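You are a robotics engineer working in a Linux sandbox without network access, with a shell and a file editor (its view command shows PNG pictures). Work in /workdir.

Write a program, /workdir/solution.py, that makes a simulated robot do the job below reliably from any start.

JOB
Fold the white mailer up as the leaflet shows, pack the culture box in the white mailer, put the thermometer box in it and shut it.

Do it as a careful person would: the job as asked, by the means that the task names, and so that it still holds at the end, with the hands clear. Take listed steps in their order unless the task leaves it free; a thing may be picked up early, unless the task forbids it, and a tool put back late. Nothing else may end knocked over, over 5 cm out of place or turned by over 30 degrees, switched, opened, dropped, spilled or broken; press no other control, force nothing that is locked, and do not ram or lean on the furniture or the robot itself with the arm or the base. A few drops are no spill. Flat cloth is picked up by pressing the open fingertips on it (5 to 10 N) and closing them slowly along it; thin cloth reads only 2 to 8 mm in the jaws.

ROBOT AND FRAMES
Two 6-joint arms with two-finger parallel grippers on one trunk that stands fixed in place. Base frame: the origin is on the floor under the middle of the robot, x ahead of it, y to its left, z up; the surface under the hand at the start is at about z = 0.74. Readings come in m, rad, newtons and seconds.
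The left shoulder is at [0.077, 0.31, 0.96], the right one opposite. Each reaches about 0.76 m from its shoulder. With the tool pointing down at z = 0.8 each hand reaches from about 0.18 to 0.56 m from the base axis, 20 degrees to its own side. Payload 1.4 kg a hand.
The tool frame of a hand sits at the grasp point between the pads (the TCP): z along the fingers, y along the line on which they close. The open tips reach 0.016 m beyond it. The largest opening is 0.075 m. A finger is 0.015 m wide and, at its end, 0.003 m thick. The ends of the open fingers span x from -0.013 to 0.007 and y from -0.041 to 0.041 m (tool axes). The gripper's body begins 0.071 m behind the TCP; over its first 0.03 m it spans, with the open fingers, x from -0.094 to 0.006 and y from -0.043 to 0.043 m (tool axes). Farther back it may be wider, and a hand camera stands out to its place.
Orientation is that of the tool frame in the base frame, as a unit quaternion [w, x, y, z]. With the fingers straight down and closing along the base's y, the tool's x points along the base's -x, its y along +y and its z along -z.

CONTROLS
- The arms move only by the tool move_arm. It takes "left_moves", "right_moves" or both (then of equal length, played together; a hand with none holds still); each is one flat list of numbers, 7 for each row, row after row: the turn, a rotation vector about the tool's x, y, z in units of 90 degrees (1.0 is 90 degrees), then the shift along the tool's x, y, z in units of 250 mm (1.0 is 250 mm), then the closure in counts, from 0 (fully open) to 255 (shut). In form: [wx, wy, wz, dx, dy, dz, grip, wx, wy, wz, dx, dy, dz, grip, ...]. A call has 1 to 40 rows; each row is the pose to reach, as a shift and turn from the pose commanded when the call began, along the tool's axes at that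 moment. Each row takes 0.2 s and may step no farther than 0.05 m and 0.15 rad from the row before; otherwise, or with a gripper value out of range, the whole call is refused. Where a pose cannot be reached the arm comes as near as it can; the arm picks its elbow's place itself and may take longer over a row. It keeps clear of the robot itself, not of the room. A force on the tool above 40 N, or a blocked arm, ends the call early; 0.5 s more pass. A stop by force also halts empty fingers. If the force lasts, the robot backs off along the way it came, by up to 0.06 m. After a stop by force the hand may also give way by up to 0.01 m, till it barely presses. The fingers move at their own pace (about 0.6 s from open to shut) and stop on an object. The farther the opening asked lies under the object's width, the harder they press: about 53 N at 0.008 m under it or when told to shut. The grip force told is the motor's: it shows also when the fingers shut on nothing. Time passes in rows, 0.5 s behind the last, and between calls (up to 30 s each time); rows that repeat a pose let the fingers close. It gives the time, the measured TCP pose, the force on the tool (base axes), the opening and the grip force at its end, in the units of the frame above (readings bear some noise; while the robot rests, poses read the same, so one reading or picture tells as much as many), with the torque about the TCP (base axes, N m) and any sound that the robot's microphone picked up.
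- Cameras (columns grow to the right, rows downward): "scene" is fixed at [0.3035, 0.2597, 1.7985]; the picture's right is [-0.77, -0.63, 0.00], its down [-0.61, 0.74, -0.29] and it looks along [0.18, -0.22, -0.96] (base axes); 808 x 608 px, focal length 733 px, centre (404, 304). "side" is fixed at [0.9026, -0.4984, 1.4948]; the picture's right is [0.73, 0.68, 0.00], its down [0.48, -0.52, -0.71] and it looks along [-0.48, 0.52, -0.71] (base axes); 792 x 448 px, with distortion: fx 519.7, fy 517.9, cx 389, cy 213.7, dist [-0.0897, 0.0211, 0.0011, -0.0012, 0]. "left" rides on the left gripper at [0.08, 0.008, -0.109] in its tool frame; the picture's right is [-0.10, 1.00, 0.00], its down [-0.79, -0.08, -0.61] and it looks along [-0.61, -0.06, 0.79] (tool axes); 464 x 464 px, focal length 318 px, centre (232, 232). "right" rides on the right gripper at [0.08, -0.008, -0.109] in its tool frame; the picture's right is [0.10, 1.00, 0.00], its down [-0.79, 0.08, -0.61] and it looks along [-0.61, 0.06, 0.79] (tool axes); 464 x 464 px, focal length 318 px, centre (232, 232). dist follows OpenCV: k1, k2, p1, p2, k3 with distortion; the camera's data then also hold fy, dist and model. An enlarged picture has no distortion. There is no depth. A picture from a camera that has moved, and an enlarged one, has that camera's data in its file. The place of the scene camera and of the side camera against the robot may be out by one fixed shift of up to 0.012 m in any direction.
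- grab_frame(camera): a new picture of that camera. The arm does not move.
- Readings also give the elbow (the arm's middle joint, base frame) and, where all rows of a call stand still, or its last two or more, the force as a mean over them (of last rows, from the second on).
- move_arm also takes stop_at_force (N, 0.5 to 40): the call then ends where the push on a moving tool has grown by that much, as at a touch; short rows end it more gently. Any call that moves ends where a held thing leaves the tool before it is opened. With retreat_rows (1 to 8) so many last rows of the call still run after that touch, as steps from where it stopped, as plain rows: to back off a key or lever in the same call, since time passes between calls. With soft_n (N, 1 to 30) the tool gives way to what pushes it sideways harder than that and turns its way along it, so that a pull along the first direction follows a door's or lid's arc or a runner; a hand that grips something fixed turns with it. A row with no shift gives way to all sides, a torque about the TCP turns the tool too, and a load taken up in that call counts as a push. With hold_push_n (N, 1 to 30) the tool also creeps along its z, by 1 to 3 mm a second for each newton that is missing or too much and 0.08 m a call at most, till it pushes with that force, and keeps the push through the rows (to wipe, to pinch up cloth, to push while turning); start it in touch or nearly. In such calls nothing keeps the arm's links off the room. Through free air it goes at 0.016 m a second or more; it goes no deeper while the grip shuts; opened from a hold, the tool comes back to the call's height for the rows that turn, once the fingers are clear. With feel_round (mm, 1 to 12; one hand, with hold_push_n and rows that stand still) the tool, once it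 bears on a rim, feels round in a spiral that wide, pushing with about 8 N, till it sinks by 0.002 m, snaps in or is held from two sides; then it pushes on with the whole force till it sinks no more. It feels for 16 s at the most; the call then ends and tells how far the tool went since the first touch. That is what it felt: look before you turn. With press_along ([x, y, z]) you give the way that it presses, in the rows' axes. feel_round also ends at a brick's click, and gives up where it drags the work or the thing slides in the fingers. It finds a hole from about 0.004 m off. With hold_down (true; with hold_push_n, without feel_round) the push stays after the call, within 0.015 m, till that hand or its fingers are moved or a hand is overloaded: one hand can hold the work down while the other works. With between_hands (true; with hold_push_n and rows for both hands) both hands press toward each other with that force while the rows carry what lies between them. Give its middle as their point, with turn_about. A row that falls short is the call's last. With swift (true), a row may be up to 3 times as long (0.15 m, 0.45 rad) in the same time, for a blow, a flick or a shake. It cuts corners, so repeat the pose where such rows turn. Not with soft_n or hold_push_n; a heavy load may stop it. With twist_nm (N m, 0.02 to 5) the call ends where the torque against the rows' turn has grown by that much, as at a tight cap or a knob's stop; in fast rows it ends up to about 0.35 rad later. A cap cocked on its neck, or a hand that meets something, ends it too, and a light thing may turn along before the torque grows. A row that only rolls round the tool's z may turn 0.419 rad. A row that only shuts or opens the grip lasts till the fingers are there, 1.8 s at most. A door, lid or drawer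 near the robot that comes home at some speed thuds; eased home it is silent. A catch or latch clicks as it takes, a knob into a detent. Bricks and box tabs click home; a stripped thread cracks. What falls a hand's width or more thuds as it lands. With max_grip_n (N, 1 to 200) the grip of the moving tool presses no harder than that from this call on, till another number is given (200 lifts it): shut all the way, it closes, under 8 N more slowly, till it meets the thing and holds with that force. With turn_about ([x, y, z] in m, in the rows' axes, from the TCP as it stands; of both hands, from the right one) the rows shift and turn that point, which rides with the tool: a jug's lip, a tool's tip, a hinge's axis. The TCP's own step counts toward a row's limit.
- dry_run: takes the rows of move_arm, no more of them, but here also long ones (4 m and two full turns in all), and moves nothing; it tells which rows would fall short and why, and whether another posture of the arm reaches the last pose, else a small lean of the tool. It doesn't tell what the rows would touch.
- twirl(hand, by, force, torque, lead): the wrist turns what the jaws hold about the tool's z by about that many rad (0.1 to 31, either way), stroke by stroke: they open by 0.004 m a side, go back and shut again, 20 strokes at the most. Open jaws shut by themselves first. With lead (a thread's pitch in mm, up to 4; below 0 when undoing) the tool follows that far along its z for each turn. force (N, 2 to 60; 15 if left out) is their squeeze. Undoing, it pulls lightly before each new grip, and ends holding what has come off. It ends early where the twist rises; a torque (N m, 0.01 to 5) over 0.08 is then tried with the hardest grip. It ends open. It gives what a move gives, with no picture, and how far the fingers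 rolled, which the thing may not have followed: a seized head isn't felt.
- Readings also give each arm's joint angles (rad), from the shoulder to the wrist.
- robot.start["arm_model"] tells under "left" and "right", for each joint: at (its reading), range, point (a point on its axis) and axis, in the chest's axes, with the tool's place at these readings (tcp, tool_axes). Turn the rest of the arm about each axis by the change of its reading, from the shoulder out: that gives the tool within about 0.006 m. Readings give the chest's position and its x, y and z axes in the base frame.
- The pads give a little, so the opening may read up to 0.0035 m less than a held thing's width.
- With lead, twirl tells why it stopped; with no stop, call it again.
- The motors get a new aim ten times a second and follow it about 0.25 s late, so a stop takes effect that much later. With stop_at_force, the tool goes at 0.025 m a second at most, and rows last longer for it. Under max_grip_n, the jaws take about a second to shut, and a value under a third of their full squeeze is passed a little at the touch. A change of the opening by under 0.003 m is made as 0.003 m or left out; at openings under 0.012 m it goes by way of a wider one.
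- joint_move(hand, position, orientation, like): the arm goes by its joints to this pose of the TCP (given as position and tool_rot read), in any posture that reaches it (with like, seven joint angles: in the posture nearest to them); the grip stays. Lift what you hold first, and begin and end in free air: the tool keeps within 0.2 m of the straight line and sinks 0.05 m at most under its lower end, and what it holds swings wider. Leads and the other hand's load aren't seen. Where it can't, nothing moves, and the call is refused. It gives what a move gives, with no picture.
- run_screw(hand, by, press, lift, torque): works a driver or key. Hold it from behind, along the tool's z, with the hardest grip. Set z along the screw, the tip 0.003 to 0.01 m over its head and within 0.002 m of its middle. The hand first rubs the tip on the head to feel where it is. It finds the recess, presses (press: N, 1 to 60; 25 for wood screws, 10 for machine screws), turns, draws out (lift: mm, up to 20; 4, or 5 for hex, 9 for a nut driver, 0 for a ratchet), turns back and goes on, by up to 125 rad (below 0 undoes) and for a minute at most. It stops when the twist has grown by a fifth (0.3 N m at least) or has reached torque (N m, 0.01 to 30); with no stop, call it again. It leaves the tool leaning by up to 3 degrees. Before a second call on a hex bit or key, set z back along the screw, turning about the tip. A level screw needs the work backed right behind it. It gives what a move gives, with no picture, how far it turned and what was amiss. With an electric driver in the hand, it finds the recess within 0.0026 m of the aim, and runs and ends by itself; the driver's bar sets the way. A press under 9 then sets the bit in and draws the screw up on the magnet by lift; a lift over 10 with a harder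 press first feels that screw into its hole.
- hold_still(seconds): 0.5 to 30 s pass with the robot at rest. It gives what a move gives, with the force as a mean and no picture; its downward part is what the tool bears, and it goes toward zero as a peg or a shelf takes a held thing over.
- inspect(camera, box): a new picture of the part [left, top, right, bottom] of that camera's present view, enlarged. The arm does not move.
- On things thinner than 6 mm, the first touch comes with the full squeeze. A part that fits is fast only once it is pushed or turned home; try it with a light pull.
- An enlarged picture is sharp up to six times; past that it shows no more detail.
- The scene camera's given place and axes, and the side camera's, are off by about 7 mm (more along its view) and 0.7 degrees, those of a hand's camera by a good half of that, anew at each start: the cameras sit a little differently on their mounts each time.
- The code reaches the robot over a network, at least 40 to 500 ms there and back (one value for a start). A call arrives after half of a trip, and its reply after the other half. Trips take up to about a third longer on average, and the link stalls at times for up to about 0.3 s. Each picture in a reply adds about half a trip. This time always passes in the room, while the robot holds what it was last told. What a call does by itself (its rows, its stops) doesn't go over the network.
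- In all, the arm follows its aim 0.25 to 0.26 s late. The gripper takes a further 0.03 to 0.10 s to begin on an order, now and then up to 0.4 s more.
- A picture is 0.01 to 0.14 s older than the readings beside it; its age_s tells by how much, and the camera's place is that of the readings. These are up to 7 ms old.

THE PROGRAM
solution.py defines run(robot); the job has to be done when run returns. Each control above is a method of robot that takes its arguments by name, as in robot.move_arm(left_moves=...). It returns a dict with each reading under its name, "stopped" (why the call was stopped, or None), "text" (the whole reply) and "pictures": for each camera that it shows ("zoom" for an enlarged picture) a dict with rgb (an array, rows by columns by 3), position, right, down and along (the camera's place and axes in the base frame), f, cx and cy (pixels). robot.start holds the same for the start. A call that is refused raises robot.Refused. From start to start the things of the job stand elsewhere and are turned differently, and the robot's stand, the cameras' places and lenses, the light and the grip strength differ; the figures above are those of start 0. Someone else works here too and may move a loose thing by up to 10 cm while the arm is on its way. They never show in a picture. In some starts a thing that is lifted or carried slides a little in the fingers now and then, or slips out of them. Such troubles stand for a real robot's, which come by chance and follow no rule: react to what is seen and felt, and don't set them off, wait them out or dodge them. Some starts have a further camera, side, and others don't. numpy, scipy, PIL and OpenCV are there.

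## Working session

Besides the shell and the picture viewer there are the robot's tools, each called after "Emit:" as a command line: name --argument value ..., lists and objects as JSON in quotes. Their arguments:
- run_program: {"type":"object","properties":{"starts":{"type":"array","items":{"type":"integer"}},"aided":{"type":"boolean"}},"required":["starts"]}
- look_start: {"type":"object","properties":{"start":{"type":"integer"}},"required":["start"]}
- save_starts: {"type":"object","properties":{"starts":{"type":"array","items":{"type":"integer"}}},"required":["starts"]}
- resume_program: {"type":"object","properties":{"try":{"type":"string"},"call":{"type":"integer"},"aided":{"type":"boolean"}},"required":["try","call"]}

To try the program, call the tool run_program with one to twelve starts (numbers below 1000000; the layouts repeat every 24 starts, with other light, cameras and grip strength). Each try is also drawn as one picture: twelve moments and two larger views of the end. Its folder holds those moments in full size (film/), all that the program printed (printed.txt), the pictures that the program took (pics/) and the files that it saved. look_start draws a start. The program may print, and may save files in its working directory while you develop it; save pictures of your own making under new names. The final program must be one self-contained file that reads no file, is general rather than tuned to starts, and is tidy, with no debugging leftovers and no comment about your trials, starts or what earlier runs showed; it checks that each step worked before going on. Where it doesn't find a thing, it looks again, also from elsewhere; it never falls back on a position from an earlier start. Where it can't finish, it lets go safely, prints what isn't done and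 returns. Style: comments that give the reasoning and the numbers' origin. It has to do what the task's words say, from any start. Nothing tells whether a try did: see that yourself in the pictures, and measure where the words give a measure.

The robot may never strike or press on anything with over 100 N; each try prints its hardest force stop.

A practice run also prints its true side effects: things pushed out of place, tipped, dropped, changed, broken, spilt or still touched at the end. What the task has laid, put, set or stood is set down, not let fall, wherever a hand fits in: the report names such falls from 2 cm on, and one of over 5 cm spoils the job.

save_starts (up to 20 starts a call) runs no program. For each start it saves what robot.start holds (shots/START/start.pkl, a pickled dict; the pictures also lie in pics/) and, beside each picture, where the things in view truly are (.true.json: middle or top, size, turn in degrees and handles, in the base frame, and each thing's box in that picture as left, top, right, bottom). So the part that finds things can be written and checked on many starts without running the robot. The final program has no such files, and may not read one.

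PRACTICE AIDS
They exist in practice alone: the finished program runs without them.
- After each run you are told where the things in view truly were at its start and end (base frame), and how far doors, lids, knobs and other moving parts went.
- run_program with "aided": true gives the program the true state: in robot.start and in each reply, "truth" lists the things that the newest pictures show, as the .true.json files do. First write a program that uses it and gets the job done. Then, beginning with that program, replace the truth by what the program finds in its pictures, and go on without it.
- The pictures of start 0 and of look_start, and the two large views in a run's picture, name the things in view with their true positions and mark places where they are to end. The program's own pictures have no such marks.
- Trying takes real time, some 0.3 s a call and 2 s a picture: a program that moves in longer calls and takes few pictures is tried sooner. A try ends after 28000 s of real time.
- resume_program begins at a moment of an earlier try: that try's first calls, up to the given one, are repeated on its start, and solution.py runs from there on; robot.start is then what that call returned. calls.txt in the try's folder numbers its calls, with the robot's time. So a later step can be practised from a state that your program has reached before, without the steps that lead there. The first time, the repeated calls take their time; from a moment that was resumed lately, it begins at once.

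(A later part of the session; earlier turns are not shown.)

```bash
cd /workdir; cat src/j_pack.py src/x.py src/dev.py
```

```text
from i_plan import *

# ---------------------------------------------------------------- the boxes
# A grip is (degrees by which the hand leans towards its camera, m from the box's middle to the tips).
# In the mailer the hand has to lean by 25 degrees, for the fingers' backs to clear the walls; the
# long box is held near its end, where the fingers come down beside the culture box and not on it.
PACKING_GRIPS = {CULTURE: [(25, 0.0)], THERMOMETER: [(25, 0.03)]}
# On the open table any lean will do that keeps the camera and the fingers' backs off it.
FREE_GRIPS = [(lean, 0.0) for lean in (25, 10, 38, -5, -20)]
# The boxes are light cartons; this holds them and leaves no dent.
BOX_GRIP = 12


def grip_on(name, lean, along):
    """The tool's pose in the frame of a box: camera towards its +x, fingertips 8 mm above its underside."""
    r = frame(turn(EY, np.radians(lean)) @ -EZ, EX)
    return pose(r, [along, 0, 0.008 - SIZES[name][2] / 2] - TIP_Z * r[:, 2])


def heading_of(t):
    return np.arctan2(t[1, 0], t[0, 0])


class Packer(Closer):
    """Finds the two boxes, moves them about, and packs them."""

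    def __init__(self, robot):
        super().__init__(robot)
        self.boxes, self.packed, self.grip = {}, [], None

    def panels(self):
        return np.array(list(panel_poses(self.base, self.angles).values()))

    def spot(self, name, pic, camera):
        """Note where a picture shows a box, if it shows over half of its outline."""
        t, length, share = seek_box(tinted(pic, name, self.white[camera]), name, self.panels())
        found = share > 0.8 and length > 1.1 * SIZES[name][:2].sum() and 0.1 < t[0, 3] < 0.85 and abs(t[1, 3]) < 0.7
        self.trace_box(name, pic, camera, t, length, share)
        if found:
            self.boxes[name] = t
        return found

    def hand_for(self, name):
        return "left" if self.boxes[name][1, 3] > self.base[1, 3] else "right"

    def find_box(self, name, first):
        """Look for a box from above, with the hand named first and then the other, and with the scene camera."""
        for hand in (first, OTHER[first]):
            for x, y in ((0.28, 0.33), (0.42, 0.36), (0.26, 0.47), (0.3, 0.17)):
                if self.spot(name, self.overview(hand, x, y), hand):
                    return
            self.park(hand)
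            if self.spot(name, self.scene_picture(), "scene"):
                return
        raise Trouble("the %s is not to be seen" % name)

    def in_mailer(self, name):
        return np.all(np.abs(apply(inv(self.base), self.boxes[name][:3, 3])[:2]) < (SIDE_X, FRONT_Y))

    def carried(self, hand, grip, start, end):
        """The best way for a box from one pose on the table to another, held just clear of the
        table and turning either way round: the arm's least ease on it, and the box's poses."""
        ways, change = [], wrap(heading_of(end) - heading_of(start))
        for angle in (change, change - np.sign(change) * 2 * np.pi):
            n = int(max(abs(angle) / 0.25, apart(start, end)[0] / 0.05)) + 1
            way = [pose(turn(EZ, s * angle) @ start[:3, :3], start[:3, 3] + s * (end - start)[:3, 3] + 0.012 * EZ)
                   for s in np.linspace(0, 1, n + 1)]
            ease = min(0.25, *(self.arms[hand].ease(t @ grip) for t in [start, end] + way))
            ways.append((ease - 0.01 * abs(angle), way))
        return max(ways, key=lambda way: way[0])

    def best_grip(self, name, hand, start, end, grips):
        """The easiest way to take a box that gets it from start to end: the ease, the grip, and the
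        box's pose, which may be either way round."""
        options = []
        for grip in (grip_on(name, *numbers) for numbers in grips):
            for t in (start, slid(start, [np.pi, 0, 0])):
                # The camera has to clear the folded mailer.
                x, y, _ = apply(inv(self.base) @ t @ grip, HAND_BODY).T
                fouls = self.degrees("front") > 40 and np.any((np.abs(x) < 0.16) & (y > -0.075) & (y < 0.1))
                options.append((self.carried(hand, grip, t, end)[0] - fouls, grip, t))
        return max(options, key=lambda option: option[0])

    def poking(self, hand, points):
        """Aims with the lowest corner of the shut fingers at these points, as upright as the arm
        reaches with ease, and rolled so that the hand clears the trunk."""
        arm = self.arms[hand]

        def steepest(point, roll):
            for pitch in range(0, 71, 2):
                t = aimed(hand, point, pitch, 0, roll)
                if arm.motor_angles(t)[1] > 0.13:
                    break
            return Aim(t, 0).shifted((point[2] - apply(t, hand_parts(0)[0])[:, 2].min()) * EZ)

        # Slanted, the fingertip lies lower with its narrow side along the slant.
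        slanted = np.abs(flat(points) - SHOULDERS[hand]).max() > 0.43
        return max(([steepest(point, roll) for point in points] for roll in [0, -45, 45, -90, 90][::-1 if slanted else 1]),
                   key=lambda aims: min(0.1, *(arm.ease(aim.t) for aim in aims)))

    def nudge(self, name, hand):
        """Push a box that no grip reaches towards the middle of the arm's reach."""
        t = self.boxes[name]
        wanted = on_table(SHOULDERS[hand] + 0.34 + 0.05j * SIDE[hand]) - t[:3, 3]
        axis = int(abs(wanted @ t[:3, 1]) > 0.7 * abs(wanted @ t[:3, 0]))
        way = t[:3, axis] * np.sign(wanted @ t[:3, axis])
        behind = on_table(flat(t[:3, 3])) - way * (SIZES[name][axis] / 2 + 0.026) + 0.006 * EZ
        aims = self.poking(hand, behind + np.linspace(0, 0.11, 4)[:, None] * way)
        self.follow(0, **{hand: self.flight(hand, aims[0].shifted(0.06 * EZ))})
        self.arrive(hand, aims[0])
        self.go(hand, *aims[1:], step=0.008)
        self.go(hand, aims[-1].shifted(0.06 * EZ - 0.01 * way), step=0.02, rest=0)

    def pick(self, name, hand, end, grips):
        """Grip a box so that it can be carried to end. Returns its pose as it was gripped."""
        arm, width = self.arms[hand], SIZES[name][1]
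        for _ in range(6):
            ease, self.grip, t = self.best_grip(name, hand, self.boxes[name], end, grips)
            if ease < 0.02:
                need(grips is FREE_GRIPS, "the %s cannot be packed from where it lies" % name)
                self.nudge(name, hand)
                self.find_box(name, hand)
                continue
            aim = Aim(t @ self.grip, min(OPEN, width + 0.026))
            self.follow(4, **{hand: self.flight(hand, aim.shifted(0.06 * EZ))})
            # The box may have been moved since it was seen.
            if not self.spot(name, self.hand_picture(hand), hand):
                self.go(hand, aim.shifted(0.12 * EZ), step=0.02, rest=0)
                self.find_box(name, hand)
                continue
            seen = min((slid(self.boxes[name], [flip, 0, 0]) for flip in (0, np.pi)), key=lambda s: apart(s, t)[1])
            if apart(seen, t)[0] > 0.015 or apart(seen, t)[1] > 0.15:
                continue
            aim = Aim(seen @ self.grip, aim.gap)
            self.arrive(hand, aim.shifted(0.02 * EZ))
            self.arrive(hand, aim, step=0.007)
            need(arm.miss()[2] > -0.005, "a finger has come down on the %s" % name)
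            arm.grip_limit = BOX_GRIP
            self.go(hand, Aim(aim.t, 0), rest=6)
            self.rep(hand, "gripped")
            need(abs(1.044 * arm.opening - width) < 0.006 or self.fake, "the %s is not between the fingers" % name)
            arm.carrying = True
            return seen
        raise Trouble("the %s cannot be gripped where it lies" % name)

    def held_pose(self, name, hand, held):
        """Where a box truly sits in the tool's frame, as it may have slid; held is where it was last."""
        tool = self.arms[hand].true_pose()
        pic = self.hand_picture(hand)
        t, length, share = fit_box([tinted(pic, name, self.white[hand])], name, tool @ held, self.panels(), HELD)
        self.trace_box(name, pic, "held", t, length, share, tool @ held)
        need(abs(1.044 * self.arms[hand].opening - SIZES[name][1]) < 0.008, "the %s has slipped out" % name)
        return inv(tool) @ t if share > 0.75 and length > 0.06 else held

    def box_aim(self, name, t, held, tipped=0.0):
        """The aim that puts a box at t, or tipped to the mailer's front by some degrees with its lowest
        corner at that height. If it has tilted in the fingers, the hand follows by 8 degrees at most."""
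        tilt = rotvec((self.grip @ held)[:3, :3])[1]
        box = about(t[:3, 3], self.base[:3, 0], np.radians(tipped)) @ t @ pose(turn(EY, tilt - np.clip(tilt, -0.14, 0.14)))
        box[2, 3] += corners_of(name, t)[:, 2].min() - corners_of(name, box)[:, 2].min()
        return Aim(box @ inv(held), 0)

    def carry(self, name, hand, end, grips):
        """Take a box to a pose just above end. Returns where it sits in the tool's frame."""
        start = self.pick(name, hand, end, grips)
        way = self.carried(hand, self.grip, start, end)[1]
        self.go(hand, Aim(way[0] @ self.grip, 0), step=0.005, rest=2)
        held = self.held_pose(name, hand, inv(self.grip))
        self.go(hand, *(self.box_aim(name, t, held) for t in way), step=0.016, rest=2)
        return self.held_pose(name, hand, held)

    def set_down(self, name, hand, aim, room):
        """Lower a box till it stands, and open by room (m) on each side."""
        arm = self.arms[hand]
        self.go(hand, aim, aim.pushing(-2 * EZ), step=0.008, rest=2)
        self.rep(hand, "set down")
        need(arm.miss()[2] > -0.012, "the %s has come down on something" % name)
        arm.carrying = False
        self.go(hand, Aim(aim.t, arm.opening + 2 * room), rest=2)
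        arm.grip_limit = 200

    def move_box(self, name, end):
        """Put a box elsewhere on the table."""
        hand = self.hand_for(name)
        self.set_down(name, hand, self.box_aim(name, end, self.carry(name, hand, end, FREE_GRIPS)), 0.01)
        self.go(hand, self.arms[hand].goal.shifted(0.06 * EZ), step=0.016, rest=0)
        self.boxes[name] = end

    def berth(self, name, side, x, y, z, base=None):
        """A box's pose in the mailer's frame, from its underside's middle (mm), for the hand of this side."""
        place = np.array([side * x, y, z]) / 1000 + SIZES[name][2] / 2 * EZ
        return (self.base if base is None else base) @ pose(turn(EZ, (1 - side) * np.pi / 2), place)

    def beside(self, name, side, z=0, base=None):
        """Where a box is brought before it is lifted over the side wall."""
        return self.berth(name, side, 135 + 500 * SIZES[name][0], -12, z, base)

    def pack(self, name):
        """The culture box goes to the back of the floor and the thermometer box before it."""
        hand = self.hand_for(name)
        side, arm = SIDE_OF[hand], self.arms[hand]
        held = self.carry(name, hand, self.beside(name, side), PACKING_GRIPS[name])
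        # The way down, as (x, y, z in mm, degrees tipped); the side wall is 67 mm high. The farther back a
        # box goes, the more the hand has to lean to the front, to keep its wrist off the upright lid.
        if name == CULTURE:
            way = [(30, -5, 80, 8), (30, 17, 26, 20), (30, 24, 3, 22)]
        else:
            y = np.clip(1000 * apply(inv(self.base), corners_of(CULTURE, self.boxes[CULTURE]))[:, 1].min() - 20, -26, -16)
            way = [(0, -20, 80, 2), (0, y - 4, 26, 3), (0, y - 4, 16, 3), (0, y, 3, 4)]

        def aims():
            return [self.box_aim(name, self.berth(name, side, *key[:3]), held, key[3]) for key in way]

        self.go(hand, self.box_aim(name, self.beside(name, side, 80), held), aims()[0], step=0.016, rest=0)
        self.arrive(hand, aims()[1])
        held = self.held_pose(name, hand, held)
        self.go(hand, *aims()[1:-1], step=0.008, rest=0)
        self.set_down(name, hand, aims()[-1], 0.004)
        self.go(hand, self.backed(arm.goal, 75), step=0.012, rest=0)
        self.travel(side, self.aside(side, arm.goal), self.ready(side))

    def look_for(self, name):
        """Find a box again: in the mailer first, and else on the table. Notes whether it is packed."""
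        hand = self.hand_for(name)
        side = SIDE_OF[hand]
        self.travel(side, self.at(side, (70, -25, 130), (22, 30, -90), 75))
        self.go(hand, self.arms[hand].goal, rest=2)
        if not self.spot(name, self.hand_picture(hand), hand):
            self.find_box(name, hand)
        for side in HAND_AT:
            self.travel(side, self.ready(side))
        if self.in_mailer(name):
            self.packed.append(name)
"""experiment helpers (M frame in mm)"""
from l_job import *
import dev, clear, sys, pickle
def short(k): return k if isinstance(k,str) else {'front ear':'fe','back ear':'be'}.get(k[0],k[0][0])+'RL'[k[1]<0]
D=np.radians
NAME={'front':'front wall','back':'back wall','lid':'lid','tuck':'tuck flap'}
for s_,w_ in ((1,'right'),(-1,'left')):
    NAME.update({('outer',s_):w_+' outer wall',('top',s_):w_+' wall top',('inner',s_):w_+' inner wall',('front ear',s_):w_+' front ear',('back ear',s_):w_+' back ear',('wing',s_):w_+' lid wing'})
def caller():
    f=sys._getframe(2)
    while f.f_code.co_name in('follow','go','arrive','travel','sweep'): f=f.f_back
    return f.f_code.co_name+str(f.f_lineno)
class Dev:
    cams=('scene',); quiet=False; fake=False; clicks=0; low=[]
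    def trace_calibration(j,hand,views,misfit): print(hand,len(views),'views',round(misfit,2))
    def where(j,h,y=None): a=j.arms[h]; return apply(inv(j.base)@a.true_pose(),[0,a.goal.y if y is None else y,TIP_Z])*1000
    def rep(j,h,label,y=None): j.fake or j.quiet or print(label,h[0],j.where(h,y),'miss',j.where(h,y)-apply(inv(j.base),j.arms[h].goal.tip())*1000,'F',j.base[:3,:3].T@np.array(j.reply[h+'_force']),'w',round(j.reply[h+'_gripper_width']*1000,1),j.reply[h+'_grip_force'])
    def snap(j,label,cams=('side',),**k): dev.snap(j,label,cams=cams,**k)
    watch=(); verbose=False
    def trace(j,h,axes):
        if j.fake or not j.watch or not j.verbose: return
        a=j.arms[h]; print('   ',j.ang(*j.watch),'push',axes.T@a.goal.push,'miss',1000*axes.T@(apply(a.true_pose(),[0,a.goal.y,TIP_Z])-a.goal.tip()),'F',-axes.T@j.reply[h+'_force'])
    def true_angles(j):
        T=dev.truth(j); return {k:D(T[n]['now']) for k,n in NAME.items() if n in T and 'now' in T[n]}
    def pictures(j): j._pics=super().pictures(); return j._pics
    def look(j,*searches,label=None,**kw):
        label=label or sys._getframe(1).f_code.co_name+str(sys._getframe(1).f_lineno)
        if j.fake: return j.flush(label)
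        b0,A0,G0=j.base,dict(j.angles),dict(j.give); T={}
        try: shape=super().look(*searches,**kw)
        finally:
            pics=j._pics; del j._pics
            for r in j.robot.recent[-3:]: T.update({t['name'].replace('white mailer','').strip():t for t in r.get('truth') or []})
            TA={k:D(T[n]['now']) for k,n in NAME.items() if n in T and 'now' in T[n]}
            j.robot.npic+=1; pickle.dump((label,[dev.pack(p) for p in pics],b0,A0,G0,searches,kw,TA),open(f'look_{j.robot.npic:03d}.pkl','wb'))
            ims=[cv2.resize(p.rgb[...,::-1],(int(464*p.rgb.shape[1]/p.rgb.shape[0]),464),interpolation=cv2.INTER_AREA) for p in pics]; im=np.hstack(ims); cv2.putText(im,label,(8,30),0,1,(0,255,255),2); cv2.imwrite(f'look_{j.robot.npic:03d}.jpg',im)
        d=inv(b0)@j.base
        print('look',j.robot.npic,f'| {shape.share():.2f} moved {d[0,3]*1000:.0f},{d[1,3]*1000:.0f},{np.degrees(d[1,0]):.1f}',' '.join(short(k)+f'={np.degrees(v):.0f}'+(f'({np.degrees(TA[k]):.0f}!)' if abs(TA.get(k,v)-v)>D(3) else '') for k,v in j.angles.items() if j.give[k]>.05 and abs(v-j.told.get(k,0))>D(2) or abs(TA.get(k,v)-v)>D(3)))
        j.told=dict(j.angles)
        return shape
    told={}
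    def trace_box(j,name,pic,cam,t,length,share,was=None):
        T=[x for x in j.robot.last.get('truth') or [] if x['name']==name]; im=pic.rgb[...,::-1].copy(); s=f'{name[:5]} {cam} {length*1000:.0f} {share:.2f}'
        if t is not None:
            for p in box_outline(pic,name,t,j.panels())[1]: cv2.circle(im,tuple(np.round(p).astype(int)),1,(255,0,0),-1)
            if was is not None: d=inv(was)@t; s+=f' slid {d[:3,3]*1000} tilt {np.degrees(rotvec(d[:3,:3])[1]):.0f}'
            else: s+=f' at {t[0,3]:.3f},{t[1,3]:.3f},{np.degrees(heading_of(t)):.0f} M{apply(inv(j.base),t[:3,3])[:2]*1000}'
        cv2.putText(im,s[:22],(8,30),0,.8,(0,255,255),2); j.robot.npic+=1; cv2.imwrite(f'box_{j.robot.npic:03d}.jpg',im)
        if not j.quiet or share<.85: print('  box',j.robot.npic,s)
    def spot(j,*a): return j.fake or super().spot(*a)
    def hand_picture(j,h): return None if j.fake else super().hand_picture(h)
    def held_pose(j,n,h,held): return held if j.fake else super().held_pose(n,h,held)
    def find_blank(j):
        pic=super().find_blank(); e=j.__dict__.pop('expected',None); p,h=flat(j.base[:3,3]),flat(j.base[:3,0])
        if e: print(f'  push {e[3][0]} k{e[4]} {e[5]*1000:.0f}/{e[2]} -> {p.real:.3f},{p.imag:.3f},{np.degrees(np.angle(h)):.1f} err {(p-e[0]).real*1000:.0f},{(p-e[0]).imag*1000:.0f},{np.degrees(np.angle(h/e[1])):.1f}')
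        return pic
    use_truth=True; near={}; tips=False
    def flush(j,label=''):
        print('--',label,'; '.join(f'{k[0]}={v[0]*1000:.0f}({v[1]} {v[2]} {v[3]})' for k,v in j.near.items() if j.tips or not k[1])); j.near.clear()
    def peek(j,label=''):
        if j.fake: return j.flush(label)
        j.snap(label,j.cams,r=.22)
        for h in HANDS:
            if 0<np.linalg.norm(j.arms[h].goal.push)<15: j.rep(h,'    ')
    def ang(j,*names):
        if j.fake: return ''
        T=dev.truth(j); m=T.get('')
        return ' '.join(f"{''.join(w[0] for w in n.split())}={T[n]['now'] if n in T else '?'}" for n in names)+(f" @{m['centre'][0]},{m['centre'][1]},{m['yaw']:.0f}" if m else '')
    def follow(j,rest=1,**paths):
        n=max(len(p) for p in paths.values()); worst=(9,); near={}; reach=(9,)
        for k in list(range(0,n,1 if j.fake else 3))+[n-1]:
            a={h:(paths[h][min(k,len(paths[h])-1)] if h in paths else j.arms[h].goal) for h in HANDS}
            worst=min(worst,clear.hands(j.arms['left'],a['left'].t,a['left'].gap,j.arms['right'],a['right'].t,a['right'].gap)+(k,))
            for h in paths:
                worst=min(worst,clear.trunk(j.arms[h],a[h].t,a[h].gap)+(k,)); reach=min(reach,(j.arms[h].motor_angles(a[h].t)[1],h,k))
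            if j.fake:
                A=next((x.angles for x in a.values() if hasattr(x,'angles')),j.angles)
                for h in HANDS:
                    if h in paths or A is not j.angles:
                        for name,(d,part) in [*clear.mailer(a[h].t,a[h].gap,j.base,A,True).items(),*[(n,(d,l.upper())) for n,(d,l) in clear.links(j.arms[h],a[h].t,j.base,A).items()]]:
                            key=h[0]+':'+clear.nm(name)+'*'*part.isupper()
                            if d<near.get(key,(.005,))[0]: near[key]=(d,part,k,' '.join(f'{short(c)}{np.degrees(a):.0f}' for c,a in A.items() if abs(a-j.angles.get(c,0))>.01))
        who=j.robot.n+1 if not j.fake else __import__('sys')._getframe(0).f_code.co_name and caller()
        if worst[0]<0.005: print('!! clearance',round(worst[0]*1000),worst[1:],'of',n,'call',who)
        if reach[0]<(.15 if j.fake else 0.05): print('!! reach',round(reach[0],2),reach[1:],'of',n,'call',who)
        if not j.fake: return super().follow(rest,**paths)
        for h,p in paths.items():
            for aim in p:
                w=apply(inv(j.base)@aim.t,clear.shape(round(aim.gap*1000))[0][::7]); j.low.append(w[w[:,2]<.03])
        for k,v in near.items():
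            key=(k,'tip' in v[1])
            if v[0]<j.near.get(key,(9,))[0]: j.near[key]=(v[0],v[1],who,v[3])
        j.rows+=n+rest+3
        for h,p in paths.items():
            arm=j.arms[h]; arm.goal=p[-1].towards(p[-1],0); arm.q=arm.motor_angles(arm.goal.t)[0]; arm.opening=max(arm.goal.gap,abs(arm.goal.y)/.522)
            j.reply[h+'_grip_force']=10 if .001<arm.goal.gap<.066 else 0
_through=through
def through_dev(start,aims,step=0.012):
    path=[]; last=start
    for b in aims:
        seg=_through(last,[b],step); A=getattr(last,'angles',None) or getattr(b,'angles',None); last=b
        if hasattr(b,'angles'):
            for i,x in enumerate(seg): x.angles={k:A.get(k,0)+(v-A.get(k,0))*(i+1)/len(seg) for k,v in b.angles.items()}
        path+=seg
    return path
for m_ in ('d_rig','f_moves','g_fold','h_lid','j_pack','k_push'): sys.modules[m_].through=through_dev
class X(Dev,Job): pass
def upgrade(j):
    for a in j.arms.values(): a.__dict__={**Arm(a.hand).__dict__,**a.__dict__}
    if not hasattr(j,'give'): j.give={k:LOOSE if abs(v)>.05 else FIRM for k,v in j.angles.items()}
    for k,v in dict(white={},boxes={},packed=[],table=None,grip=None).items(): j.__dict__.setdefault(k,v)
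    return j
def load(robot,run,name,cls=X):
    j=dev.load(cls,robot,run,name); j.start_no=dev.start_no(); return upgrade(j)
def offline(run,name,cls=X):
    import pickle,glob
    n,d=pickle.load(open(glob.glob(f'/workdir/runs/{run}*/ck_{name}.pkl')[0],'rb')); j=cls.__new__(cls); j.__dict__.update(d); return upgrade(j)
def fake(x=.39,y=0,yaw=-90,**A):
    from plan import ang
    j=offline('022','survey'); j.fake=True; j.rows=0; j.reply={**{h+'_grip_force':0 for h in HANDS},**{h+'_force':[0,0,25] for h in HANDS}}; j.base=pose(turn(EZ,D(yaw)),[x,y,TABLE]); j.angles={**dict.fromkeys(CREASES,0.),**ang(**A)}
    j.give={k:LOOSE if abs(v)>.05 else FIRM for k,v in j.angles.items()}
    for s,h in HAND_AT.items():
        a=j.arms[h]; a.errors=Arm.MEAN.copy(); a.errors[18:]=0; a.goal=j.ready(s); a.q=a.motor_angles(a.goal.t)[0]
    return j
KEYS=['survey','laid','walls','ears','sides','cult','therm','flaps','shut']
def stages(j,first=None,last='shut'):
    """run the stages after checkpoint `first` up to `last`, saving checkpoints"""
    import time,traceback
    j.__dict__.setdefault('shut',False); a=KEYS.index(first)+1 if first in KEYS else KEYS.index(first[1:]) if first else 0
    for key,(name,stage) in list(zip(KEYS,j.stages()))[a:KEYS.index(last)+1]:
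        try: stage()
        except (Trouble,j.robot.Refused) as t:
            print('STOPPED in',name,':',t,[f'{f.name}:{f.lineno}' for f in traceback.extract_tb(t.__traceback__)][1:]); j.let_go(); return False
        dev.save(j,key)
    return True
def fresh(robot):
    j=X(dev.Proxy(robot)); j.start_no=dev.start_no(); return j
"""Development harness: counts calls, checkpoints, truth logging, labelled snapshots."""
import pickle, os, glob, re, numpy as np, cv2
np.set_printoptions(precision=1,suppress=True,linewidth=200)
class Proxy:
    def __init__(s,robot,n=0): s._r=robot; s.n=n; s.start=robot.start; s.Refused=robot.Refused; s.last=robot.start; s.npic=0; s.recent=[]
    def __getattr__(s,k):
        f=getattr(s._r,k)
        def call(**a):
            s.n+=1; r=f(**a); s.last=r; s.recent=s.recent[-3:]+[r]
            if r.get('stopped'): print('call',s.n,'STOPPED',r['stopped'])
            extra=[l for l in r['text'].split('\n') if not re.match(r'(t:|stops so far|stopped in|(left|right) joints allow|(left|right)_[a-z_ ]+:|chest|taken|[\d.]+ times)',l)]
            if extra: print('call',s.n,'TEXT',extra)
            return r
        return call
def save(job,name):
    r=job.robot; d={k:v for k,v in job.__dict__.items() if k not in('robot','reply')}
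    pickle.dump((r.n,d),open(f'ck_{name}.pkl','wb')); print('checkpoint',name,'call',r.n,'t',job.reply['t'])
def load(cls,robot,run,name):
    n,d=pickle.load(open(glob.glob(f'/workdir/runs/{run}*start{start_no()}/ck_{name}.pkl')[0],'rb'))
    job=cls.__new__(cls); job.__dict__.update(d); job.robot=Proxy(robot,n); job.reply=robot.start
    return job
def truth(job):
    return {t['name'].replace('white mailer','').strip():t for t in job.robot.last.get('truth',[]) or []}
def angles(job,label=''):
    T=truth(job); m=T.get('')
    print(label,'|',(m['centre'],m['yaw'],m['tilt']) if m else None,' '.join(f"{''.join(w[0] for w in n.split())+('k' if n=='tuck flap' else '')}={t['now']:.0f}" for n,t in sorted(T.items()) if 'now' in t and abs(t['now'])>0.6))
def snap(job,label,centre=None,r=0.2,cams=('side',)):
    from c_see import Picture, apply, box_corners
    c=job.base[:3,3]+[0,0,0.04] if centre is None else np.array(centre)
    for cam in cams:
        if cam in('left','right'): im=job.robot.grab_frame(camera=cam)['pictures'][cam]['rgb']
        else:
            if cam=='side': d=pickle.load(open(f"/workdir/shots/{job.start_no}/start.pkl",'rb'))['pictures']['side']; p=Picture(d)
            else: p=job.scene
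            u=p.project(c); k=r*p.f/np.linalg.norm(p.pose[:3,3]-c); h,w=p.hidden.shape
            b=[max(0,u[0]-k),max(0,u[1]-k*h/w),min(w,u[0]+k),min(h,u[1]+k*h/w)]
            im=job.robot.inspect(camera=cam,box=[int(v) for v in b])['pictures']['zoom']['rgb']
        im=im[...,::-1].copy(); cv2.putText(im,label,(8,30),0,1,(0,255,255),2)
        job.robot.npic+=1; cv2.imwrite(f'snap_{job.robot.npic:03d}.jpg',im)
    angles(job,label)
def start_no(): return int(re.search(r'start(\d+)',os.getcwd()).group(1))
def pack(p):
    import copy; q=copy.copy(p); q.rgb=cv2.imencode('.png',p.rgb)[1]; q.hidden=cv2.imencode('.png',p.hidden)[1]; q.blue=None; return q
def unpack(q):
    q.rgb=cv2.imdecode(q.rgb,-1); q.hidden=cv2.imdecode(q.hidden,-1); q.blue=cv2.GaussianBlur(q.rgb[...,2].astype(np.float32),(0,0),.7); return q
```

```bash
cd /workdir; cat src/c_see.py src/c_shape.py
```

```text
from b_model import *


# ---------------------------------------------------------------- pictures
class Picture:
    """One picture with its pinhole camera; pose has the axes right, down, along."""

    def __init__(self, data):
        self.rgb = np.ascontiguousarray(data["rgb"])
        self.f, self.centre = data["f"], np.array([data["cx"], data["cy"]]) - 0.5
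        if data.get("dist") is not None:
            had = np.array([[self.f, 0, self.centre[0]], [0, data.get("fy", self.f), self.centre[1]], [0, 0, 1]])
            wanted = had.copy()
            wanted[1, 1] = self.f
            self.rgb = cv2.undistort(self.rgb, had, np.asarray(data["dist"], float), None, wanted)
        u, _, vt = np.linalg.svd(np.stack([data["right"], data["down"], data["along"]], 1))
        self.told = pose(u @ vt, data["position"])
        self.pose = self.told
        self.hidden = np.zeros(self.rgb.shape[:2], np.uint8)
        # The wood is brown and the board white: the blue channel parts them best.
        self.blue = cv2.GaussianBlur(self.rgb[..., 2].astype(np.float32), (0, 0), 0.7)

    def project(self, pts, at=None):
        p = apply(inv(self.pose if at is None else at), pts)
        return self.centre + self.f * p[..., :2] / np.maximum(p[..., 2:], 0.01)

    def on_plane(self, uv, z):
        uv = np.asarray(uv, float)
        rays = np.concatenate([(uv - self.centre) / self.f, np.ones(uv.shape[:-1] + (1,))], -1) @ self.pose[:3, :3].T
        return self.pose[:3, 3] + rays * (z - self.pose[2, 3]) / np.minimum(rays[..., 2:], -1e-3)

    def hide(self, parts, margin):
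        """Mark the pixels that these convex pieces cover, and a margin in pixels round them."""
        for part in parts:
            depth = apply(inv(self.pose), part)[:, 2]
            if depth.max() > 0.02:
                hull = cv2.convexHull(np.clip(self.project(part), -9999, 9999).astype(np.int32))
                cv2.fillConvexPoly(self.hidden, hull, 1)
                cv2.polylines(self.hidden, [hull], True, 1, 2 * margin + 1)

    def usable(self, uv):
        h, w = self.hidden.shape
        x, y = np.round(uv[..., 0]).astype(int), np.round(uv[..., 1]).astype(int)
        within = (x > 1) & (y > 1) & (x < w - 2) & (y < h - 2)
        return within & (self.hidden[np.clip(y, 0, h - 1), np.clip(x, 0, w - 1)] == 0)


def sample(image, uv):
    uv = uv.astype(np.float32)
    return cv2.remap(image, uv[..., 0], uv[..., 1], cv2.INTER_LINEAR, borderMode=cv2.BORDER_REPLICATE)


def picture_normals(pic, pts, normals, tangents):
    """Pixels of rim points, and the rim's outward normals in the picture."""
    uv = pic.project(pts)
    t = pic.project(pts + 1e-3 * tangents) - uv
    n = np.stack([t[:, 1], -t[:, 0]], 1) / np.maximum(np.linalg.norm(t, axis=1), 1e-9)[:, None]
    flip = np.sum(n * (pic.project(pts + 1e-3 * normals) - uv), 1) < 0
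    n[flip] *= -1
    return uv, n


def seek_rim(pic, uv, n, reach):
    """Along each normal, the nearest strong step from white board to something darker."""
    steps = np.arange(-reach - 2, reach + 2.01, 0.5 if reach < 8 else 1.0)
    k = 2 if reach < 8 else 1
    line = uv[:, None] + steps[None, :, None] * n[:, None]
    v = sample(pic.blue, line)
    drop = (v[:, :-2 * k] - v[:, 2 * k:]) * pic.usable(line)[:, k:-k]
    strength = drop / (v[:, :-2 * k] + 25)
    score = np.minimum(strength, 0.25) * (1 - 0.5 * (steps[k:-k] / (reach + 2)) ** 2)
    score[:, 1:-1] *= (drop[:, 1:-1] >= drop[:, :-2]) & (drop[:, 1:-1] >= drop[:, 2:])
    i = np.argmax(score[:, 1:-1], 1) + 1
    rows = np.arange(len(uv))
    a, b, c = drop[rows, i - 1], drop[rows, i], drop[rows, i + 1]
    fine = np.clip(0.5 * (a - c) / np.minimum(a - 2 * b + c, -1e-6), -0.5, 0.5)
    offset = steps[k:-k][i] + fine * (steps[1] - steps[0])
    return uv + offset[:, None] * n, (score[rows, i] > 0.06) & pic.usable(uv)


def solve(residuals, x, prior, scale, rounds=4):
    """Gauss-Newton with Cauchy weights; prior(x) gives further residuals in sigmas.

    Returns the solution and the information matrix of the data alone.
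    """
    x = np.array(x, float)
    for _ in range(rounds):
        r, p = residuals(x), prior(x)
        nudged = [x + 1e-5 * e for e in np.eye(len(x))]
        j = np.stack([residuals(y) - r for y in nudged], 1) / 1e-5
        jp = np.stack([prior(y) - p for y in nudged], 1) / 1e-5
        w = 1 / (1 + (r / scale) ** 2) / scale ** 2
        information = j.T @ (w[:, None] * j)
        x -= np.linalg.solve(information + jp.T @ jp, j.T @ (w * r) + jp.T @ p)
    return x, information


RIM, RIM_OUT = blank_outline(0.004)
# How far a hand camera may sit off its told place (rad, m): the task's figures.
MOUNT_SIGMA = np.array([0.005] * 3 + [0.003, 0.003, 0.005])


def place_camera(pic, base, reaches=(40, 40, 25, 15, 8, 4, 3, 3)):
    """Move a picture's camera till the flat blank at base fits what it shows.

    Returns the information matrix of the camera's pose (a twist in its own frame)
    and the share of the rim in view that was found within a pixel.
    """
    pts, out = apply(base, RIM), RIM_OUT @ base[:3, :3].T
    start = pic.pose
    x = np.zeros(6)
    sigma = np.array([0.06] * 3 + [0.015] * 3)
    for reach in reaches:
        uv, n = picture_normals(pic, pts, out, np.cross(EZ, out))
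        seen, ok = seek_rim(pic, uv, n, reach)
        if ok.sum() < 20:
            return np.zeros((6, 6)), 0.0
        x, information = solve(lambda v: np.sum((pic.project(pts[ok], start @ twist(v)) - seen[ok]) * n[ok], 1),
                               x, lambda v: v / sigma, max(0.6, reach / 5), 3)
        pic.pose = start @ twist(x)
    miss = np.abs(np.sum((pic.project(pts) - seen) * n, 1))
    return information, np.sum(ok & (miss < 1)) / max(1, pic.usable(uv).sum())


def finger_rim(opening):
    """Points, outward normals and tangents of the fingers' outline as their own camera sees it.

    The shape (mm) was fitted to hand-camera pictures at several openings. The fingers
    travel 4.4 % farther than the opening reads, as their pads overlap when shut.
    """
    half = 522 * opening
    back, thick = [-10, -5, 0, 6, 12, 20, 30, 40], [2.9, 3.8, 4.7, 5.7, 7.0, 10.4, 14.6, 18.8]
    rim = []
    for s in (1, -1):
        for b in np.arange(-10, 38, 2.0):
            t, t1 = np.interp([b, b + 1], back, thick)
            rim.append([(6.5, s * (half + t), -b), (0, s, 0), (0, s * (t1 - t), -1)])
        if opening > 0.03:
            rim += [[(-6 - k, s * (half - 1.26 + 0.071 * k), 16 - k), (0, -s, 0), (-1, 0, -1)] for k in range(3, 45, 3)]
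        rim += [[(6.5, s * (half + (1.2 if opening > 0.03 else 0.3)), 16.6), (1, 0, 1), (0, 1, 0)]] * 3
    rim = np.array(rim, float)
    return rim[:, 0] / 1000, rim[:, 1], rim[:, 2]


def fit_mount(shots, mount):
    """The camera's true place on its hand, from the fingers' outline in (picture, opening) pairs."""
    x = np.zeros(6)
    views = []
    for pic, opening in shots:
        view = copy.copy(pic)
        view.hidden = np.zeros_like(pic.hidden)
        view.blue = cv2.GaussianBlur(pic.rgb[..., 0].astype(np.float32), (0, 0), 0.7)
        views.append((view, finger_rim(opening)))
    for reach in (24, 24, 14, 8, 4, 3, 3):
        found = []
        for view, (pts, normals, tangents) in views:
            view.pose = mount @ twist(x)
            uv, n = picture_normals(view, pts, normals, tangents)
            seen, ok = seek_rim(view, uv, -n, reach)
            found.append((view, pts[ok], seen[ok], n[ok]))
        x, information = solve(
            lambda v: np.concatenate([np.sum((w.project(p, mount @ twist(v)) - s) * n, 1) for w, p, s, n in found]),
            x, lambda v: v / MOUNT_SIGMA, max(0.5, reach / 5), 3)
    return x, information / len(shots)


def slid(base, v):
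    """A pose on the table, turned by v[0] and shifted by v[1:3] in its own axes."""
    return base @ pose(turn(EZ, v[0]), [v[1], v[2], 0])


def top_view(cell):
    """A grid of points on the plane of the table, rows along y and columns along x."""
    xs, ys = np.meshgrid(np.arange(-0.1, 1.1, cell), np.arange(-0.7, 0.7, cell))
    return np.stack([xs, ys, np.full(xs.shape, TABLE)], -1)


def find_mailer(pic, base, angles, most):
    """Rough pose of the mailer, anywhere and turned from base by most degrees at most:
    its outline is matched to the white patches of a top view."""
    cell, half = 0.005, 68
    grid = top_view(cell)
    uv = pic.project(grid)
    known = pic.usable(uv)
    blue = sample(cv2.blur(pic.blue, (3, 3)), uv)
    level = cv2.threshold(blue[known].astype(np.uint8), 0, 255, cv2.THRESH_OTSU)[0]
    white = np.where(known, np.where(blue > level, 1, -1), 0).astype(np.float32)
    best = (-np.inf,)
    for yaw in np.radians(np.arange(-most, most, 3)):
        turned = slid(base, [yaw, 0, 0])
        shape = np.zeros((2 * half + 1, 2 * half + 1), np.uint8)
        for corners in panel_corners(turned, angles):
            seen = pic.on_plane(pic.project(corners), TABLE) - base[:3, 3]
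            cv2.fillPoly(shape, [np.round(16 * (seen[:, :2] / cell + half)).astype(np.int32)], 1, shift=4)
        inner_band = shape - cv2.erode(shape, np.ones((7, 7), np.uint8))
        outer_band = cv2.dilate(shape, np.ones((7, 7), np.uint8)) - shape
        template = (0.2 * shape + inner_band - outer_band.astype(float)).astype(np.float32)
        match = cv2.matchTemplate(white, template / np.abs(template).sum(), cv2.TM_CCORR)
        _, score, _, (i, j) = cv2.minMaxLoc(match)
        if score > best[0]:
            best = (score, pose(turned[:3, :3], grid[j + half, i + half]))
    return best[1]


def board_colour(pic, base):
    """How a camera shows the white of the flat blank."""
    uv = pic.project(apply(base, RIM - 0.008 * RIM_OUT))
    x, y = np.round(uv[pic.usable(uv)]).astype(int).T
    return np.median(pic.rgb[y, x], 0)


def place_blank(pic, base, reaches=(20, 12, 6, 3, 3)):
    """Slide the flat blank till it fits the picture."""
    for reach in reaches:
        out = RIM_OUT @ base[:3, :3].T
        uv, n = picture_normals(pic, apply(base, RIM), out, np.cross(EZ, out))
        seen, ok = seek_rim(pic, uv, n, reach)

        def misses(v):
            return np.sum((pic.project(apply(slid(base, v), RIM[ok])) - seen[ok]) * n[ok], 1)

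        if ok.sum() > 20:
            base = slid(base, solve(misses, np.zeros(3), lambda v: v / 0.1, max(0.6, reach / 5), 3)[0])
    return base
from c_see import *

# ------------------------------------------------ the mailer, partly folded
NAMES = list(PANELS)


def lineage(name):
    """A panel and those between it and the floor."""
    return [] if name is None else [name] + lineage(PANELS[name][0])


# MOVED[i, j]: crease j carries panel i.
MOVED = np.array([[crease in lineage(name) for crease in CREASES] for name in NAMES])


def blank_map():
    """Which panel covers each square millimetre of the flat blank (-1 for none)."""
    grid = np.stack(np.meshgrid(np.arange(-320, 320), np.arange(-320, 320), indexing="ij"), -1) / 1000 + 0.0005
    labels = np.full(grid.shape[:2], -1)
    for i, name in enumerate(NAMES):
        labels[inside(PANELS[name][3], grid)] = i
    for slot in SLOTS:
        labels[inside(slot, grid)] = -1
    return labels


BLANK_MAP = blank_map()


def panel_under(pts):
    cells = np.clip(np.floor(pts * 1000) + 320, 0, 639).astype(int)
    return BLANK_MAP[cells[..., 0], cells[..., 1]]


def panel_edges(step=0.005):
    """Points on all panels' edges: place, outward normal, panel, and whether the edge is a cut."""
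    found = [along_outline(PANELS[name][3], step) + (i,) for i, name in enumerate(NAMES)]
    found += [along_outline(slot, step) + (0,) for slot in SLOTS]
    pts, out = (np.concatenate([f[k] for f in found]) for k in (0, 1))
    owner = np.concatenate([np.full(len(f[0]), f[2]) for f in found])
    kin = np.array([[PANELS[a][0] == b or PANELS[b][0] == a or a == b for b in NAMES] + [False] for a in NAMES])
    return np.c_[pts, np.zeros(len(pts))], np.c_[out, np.zeros(len(pts))], owner, ~kin[owner, panel_under(pts + 0.002 * out)]


EDGE_AT, EDGE_OUT, EDGE_OWNER, EDGE_CUT = panel_edges()


def board_depth(pic, poses, uv):
    """How deep in the picture the nearest board lies at these pixels (inf for none)."""
    cameras = np.linalg.inv(poses) @ pic.pose
    rays = np.c_[(uv - pic.centre) / pic.f, np.ones(len(uv))] @ cameras[:, :3, :3].transpose(0, 2, 1)
    eyes = cameras[:, None, :3, 3]
    depth = (np.clip(eyes[..., 2], 0, BOARD) - eyes[..., 2]) / (rays[..., 2] + 1e-12)
    hit = panel_under(eyes[..., :2] + depth[..., None] * rays[..., :2]) == np.arange(len(NAMES))[:, None]
    return np.where(hit & (depth > 0), depth, np.inf).min(0)


def expected_steps(pic, base, angles):
    """Where a picture should step from white board to dark: to the table, or to a cut edge,
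    which shows the brown flutes. Gives points, pixels, normals towards the dark, and panels."""
    poses = panel_poses(base, angles)
    poses = np.array([poses[name] for name in NAMES])
    r, eye = poses[EDGE_OWNER, :3, :3], pic.pose[:3, 3]
    middle = np.einsum("nij,nj->ni", r, EDGE_AT + EZ * BOARD / 2) + poses[EDGE_OWNER, :3, 3]
    out = np.einsum("nij,nj->ni", r, EDGE_OUT)
    face = r[:, :, 2] * np.sign(np.sum(r[:, :, 2] * (eye - middle), 1))[:, None]
    near, far = middle + face * BOARD / 2, middle - face * BOARD / 2
    uv, n = picture_normals(pic, near, out - 0.05 * face * np.sign(np.sum(out * (eye - middle), 1))[:, None],
                            np.cross(face, out))
    far_uv = pic.project(far)
    width = np.maximum(np.sum((far_uv - uv) * n, 1), 0)
    within, beyond = board_depth(pic, poses, np.r_[uv - 2.5 * n, uv + (width[:, None] + 2.5) * n]).reshape(2, -1)
    shown = (np.minimum(within, beyond) > (near - eye) @ pic.pose[:3, 2] - 0.006) & pic.usable(uv)
    band = EDGE_CUT & (width > 1.5)
    first = shown & np.isfinite(within) & (band | np.isinf(beyond) & (EDGE_CUT | (width < 1.5)))
    second = shown & band & np.isfinite(beyond)
    third = shown & ~EDGE_CUT & (width >= 1.5) & np.isinf(beyond)
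    return (np.r_[near[first], far[second | third]], np.r_[uv[first], far_uv[second | third]],
            np.r_[n[first], (n * np.where(second, -1, 1)[:, None])[second | third]],
            np.r_[EDGE_OWNER[first], EDGE_OWNER[second | third]])


def step_strength(pic, uv, n, slack=1.5):
    """1 where a clear step to the dark lies within slack pixels, down to 0 where there is none."""
    if not len(uv):
        return np.zeros(0)
    offsets = np.arange(-slack - 1.5, slack + 1.51, 1.0)
    v = sample(pic.blue, uv[:, None] + offsets[None, :, None] * n[:, None])
    return np.clip(((v[:, :-3] - v[:, 3:]) / (v[:, :-3] + 25)).max(1) / 0.2, 0, 1)


def fit_shape(pics, base, angles, give, reaches=(12, 6, 3, 3)):
    """Slide the mailer and turn its creases, each by about its give (rad) at most, till it fits the
    pictures. The first camera is taken as exact; the others, on the hands, may give a little."""
    start = np.array([angles.get(name, 0.0) for name in CREASES])
    a, count = start.copy(), 3 + len(CREASES)
    pics = [copy.copy(pic) for pic in pics]
    sigma = np.r_[0.1, 0.02, 0.02, [give[name] for name in CREASES], np.tile([0.005] * 3 + [0.0015] * 3, len(pics) - 1)]
    given = np.zeros(len(sigma) - count)
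    for reach in reaches:
        poses = panel_poses(base, dict(zip(CREASES, a)))
        pivots = np.array([base[:3, 3]] + [apply(poses[name], PANELS[name][1]) for name in CREASES])
        axes = np.array([EZ] + [poses[name][:3, :3] @ PANELS[name][2] for name in CREASES])
        rows, misses = [np.zeros((0, len(sigma)))], [[]]
        for k, pic in enumerate(pics):
            pts, uv, n, owner = expected_steps(pic, base, dict(zip(CREASES, a)))
            if len(pts) < 10:
                continue
            seen, ok = seek_rim(pic, uv, n, reach)
            ways = np.zeros((len(pts), len(sigma), 3))
            swings = np.cross(axes, pts[:, None] - pivots)
            ways[:, 0], ways[:, 1:3], ways[:, 3:count] = swings[:, 0], base[:3, :2].T, swings[:, 1:] * MOVED[owner][..., None]
            if k:
                own = count + 6 * (k - 1)
                ways[:, own:own + 3] = np.cross(pts[:, None] - pic.pose[:3, 3], pic.pose[:3, :3].T)
                ways[:, own + 3:own + 6] = -pic.pose[:3, :3].T
            rows.append(np.sum((pic.project(pts[:, None] + 1e-4 * ways) - uv[:, None]) * n[:, None], 2)[ok] / 1e-4)
            misses.append(np.sum((seen - uv) * n, 1)[ok])
        j, miss = np.concatenate(rows), np.concatenate(misses)
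        scale, x = max(0.7, reach / 4), np.zeros(len(sigma))
        for _ in range(4):
            # Points on one edge err together, so each counts as if it were 3 times less sure.
            w = 1 / (1 + ((miss - j @ x) / scale) ** 2) / (3 * scale) ** 2
            x = np.linalg.solve(j.T @ (w[:, None] * j) + np.diag(sigma ** -2),
                                j.T @ (w * miss) + np.r_[0, 0, 0, start - a, -given] / sigma ** 2)
        base, a, given = slid(base, x), a + x[3:count], given + x[count:]
        for pic, v in zip(pics[1:], x[count:].reshape(-1, 6)):
            pic.pose = pic.pose @ twist(v)
    return Shape(pics, base, dict(zip(CREASES, a)))


class Shape:
    """A pose of the mailer with its creases' angles, and how well the pictures bear it out."""

    def __init__(self, pics, base, angles, slack=1.5):
        self.pics, self.base, self.angles = pics, base, angles
        steps = [expected_steps(pic, base, angles) for pic in pics]
        self.owner = np.concatenate([s[3] for s in steps])
        self.strength = np.concatenate([step_strength(pic, s[1], s[2], slack) for pic, s in zip(pics, steps)])
        self.score = np.sum(self.strength - 0.5)

    def share(self, *names):
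        """The share of these panels' edges (of all, if none is named) that the pictures show."""
        mine = np.isin(self.owner, [NAMES.index(name) for name in names or NAMES])
        return self.strength[mine].sum() / max(mine.sum(), 5)

    def searched(self, give, crease, low, high):
        """The best fit with one crease anywhere between two angles (degrees)."""
        tried = np.radians(np.arange(low, high + 1, 1.5 if crease in ("back", "lid") else 3))
        scores = np.array([Shape(self.pics, self.base, {**self.angles, crease: a}, 3).score for a in tried])
        padded = np.r_[-np.inf, scores, -np.inf]
        peaks = sorted(np.flatnonzero((scores >= padded[:-2]) & (scores > padded[2:])), key=lambda i: -scores[i])
        fits = [fit_shape(self.pics, self.base, {**self.angles, crease: tried[i]}, give) for i in peaks[:2]]
        return max([self] + fits, key=lambda shape: shape.score)
```

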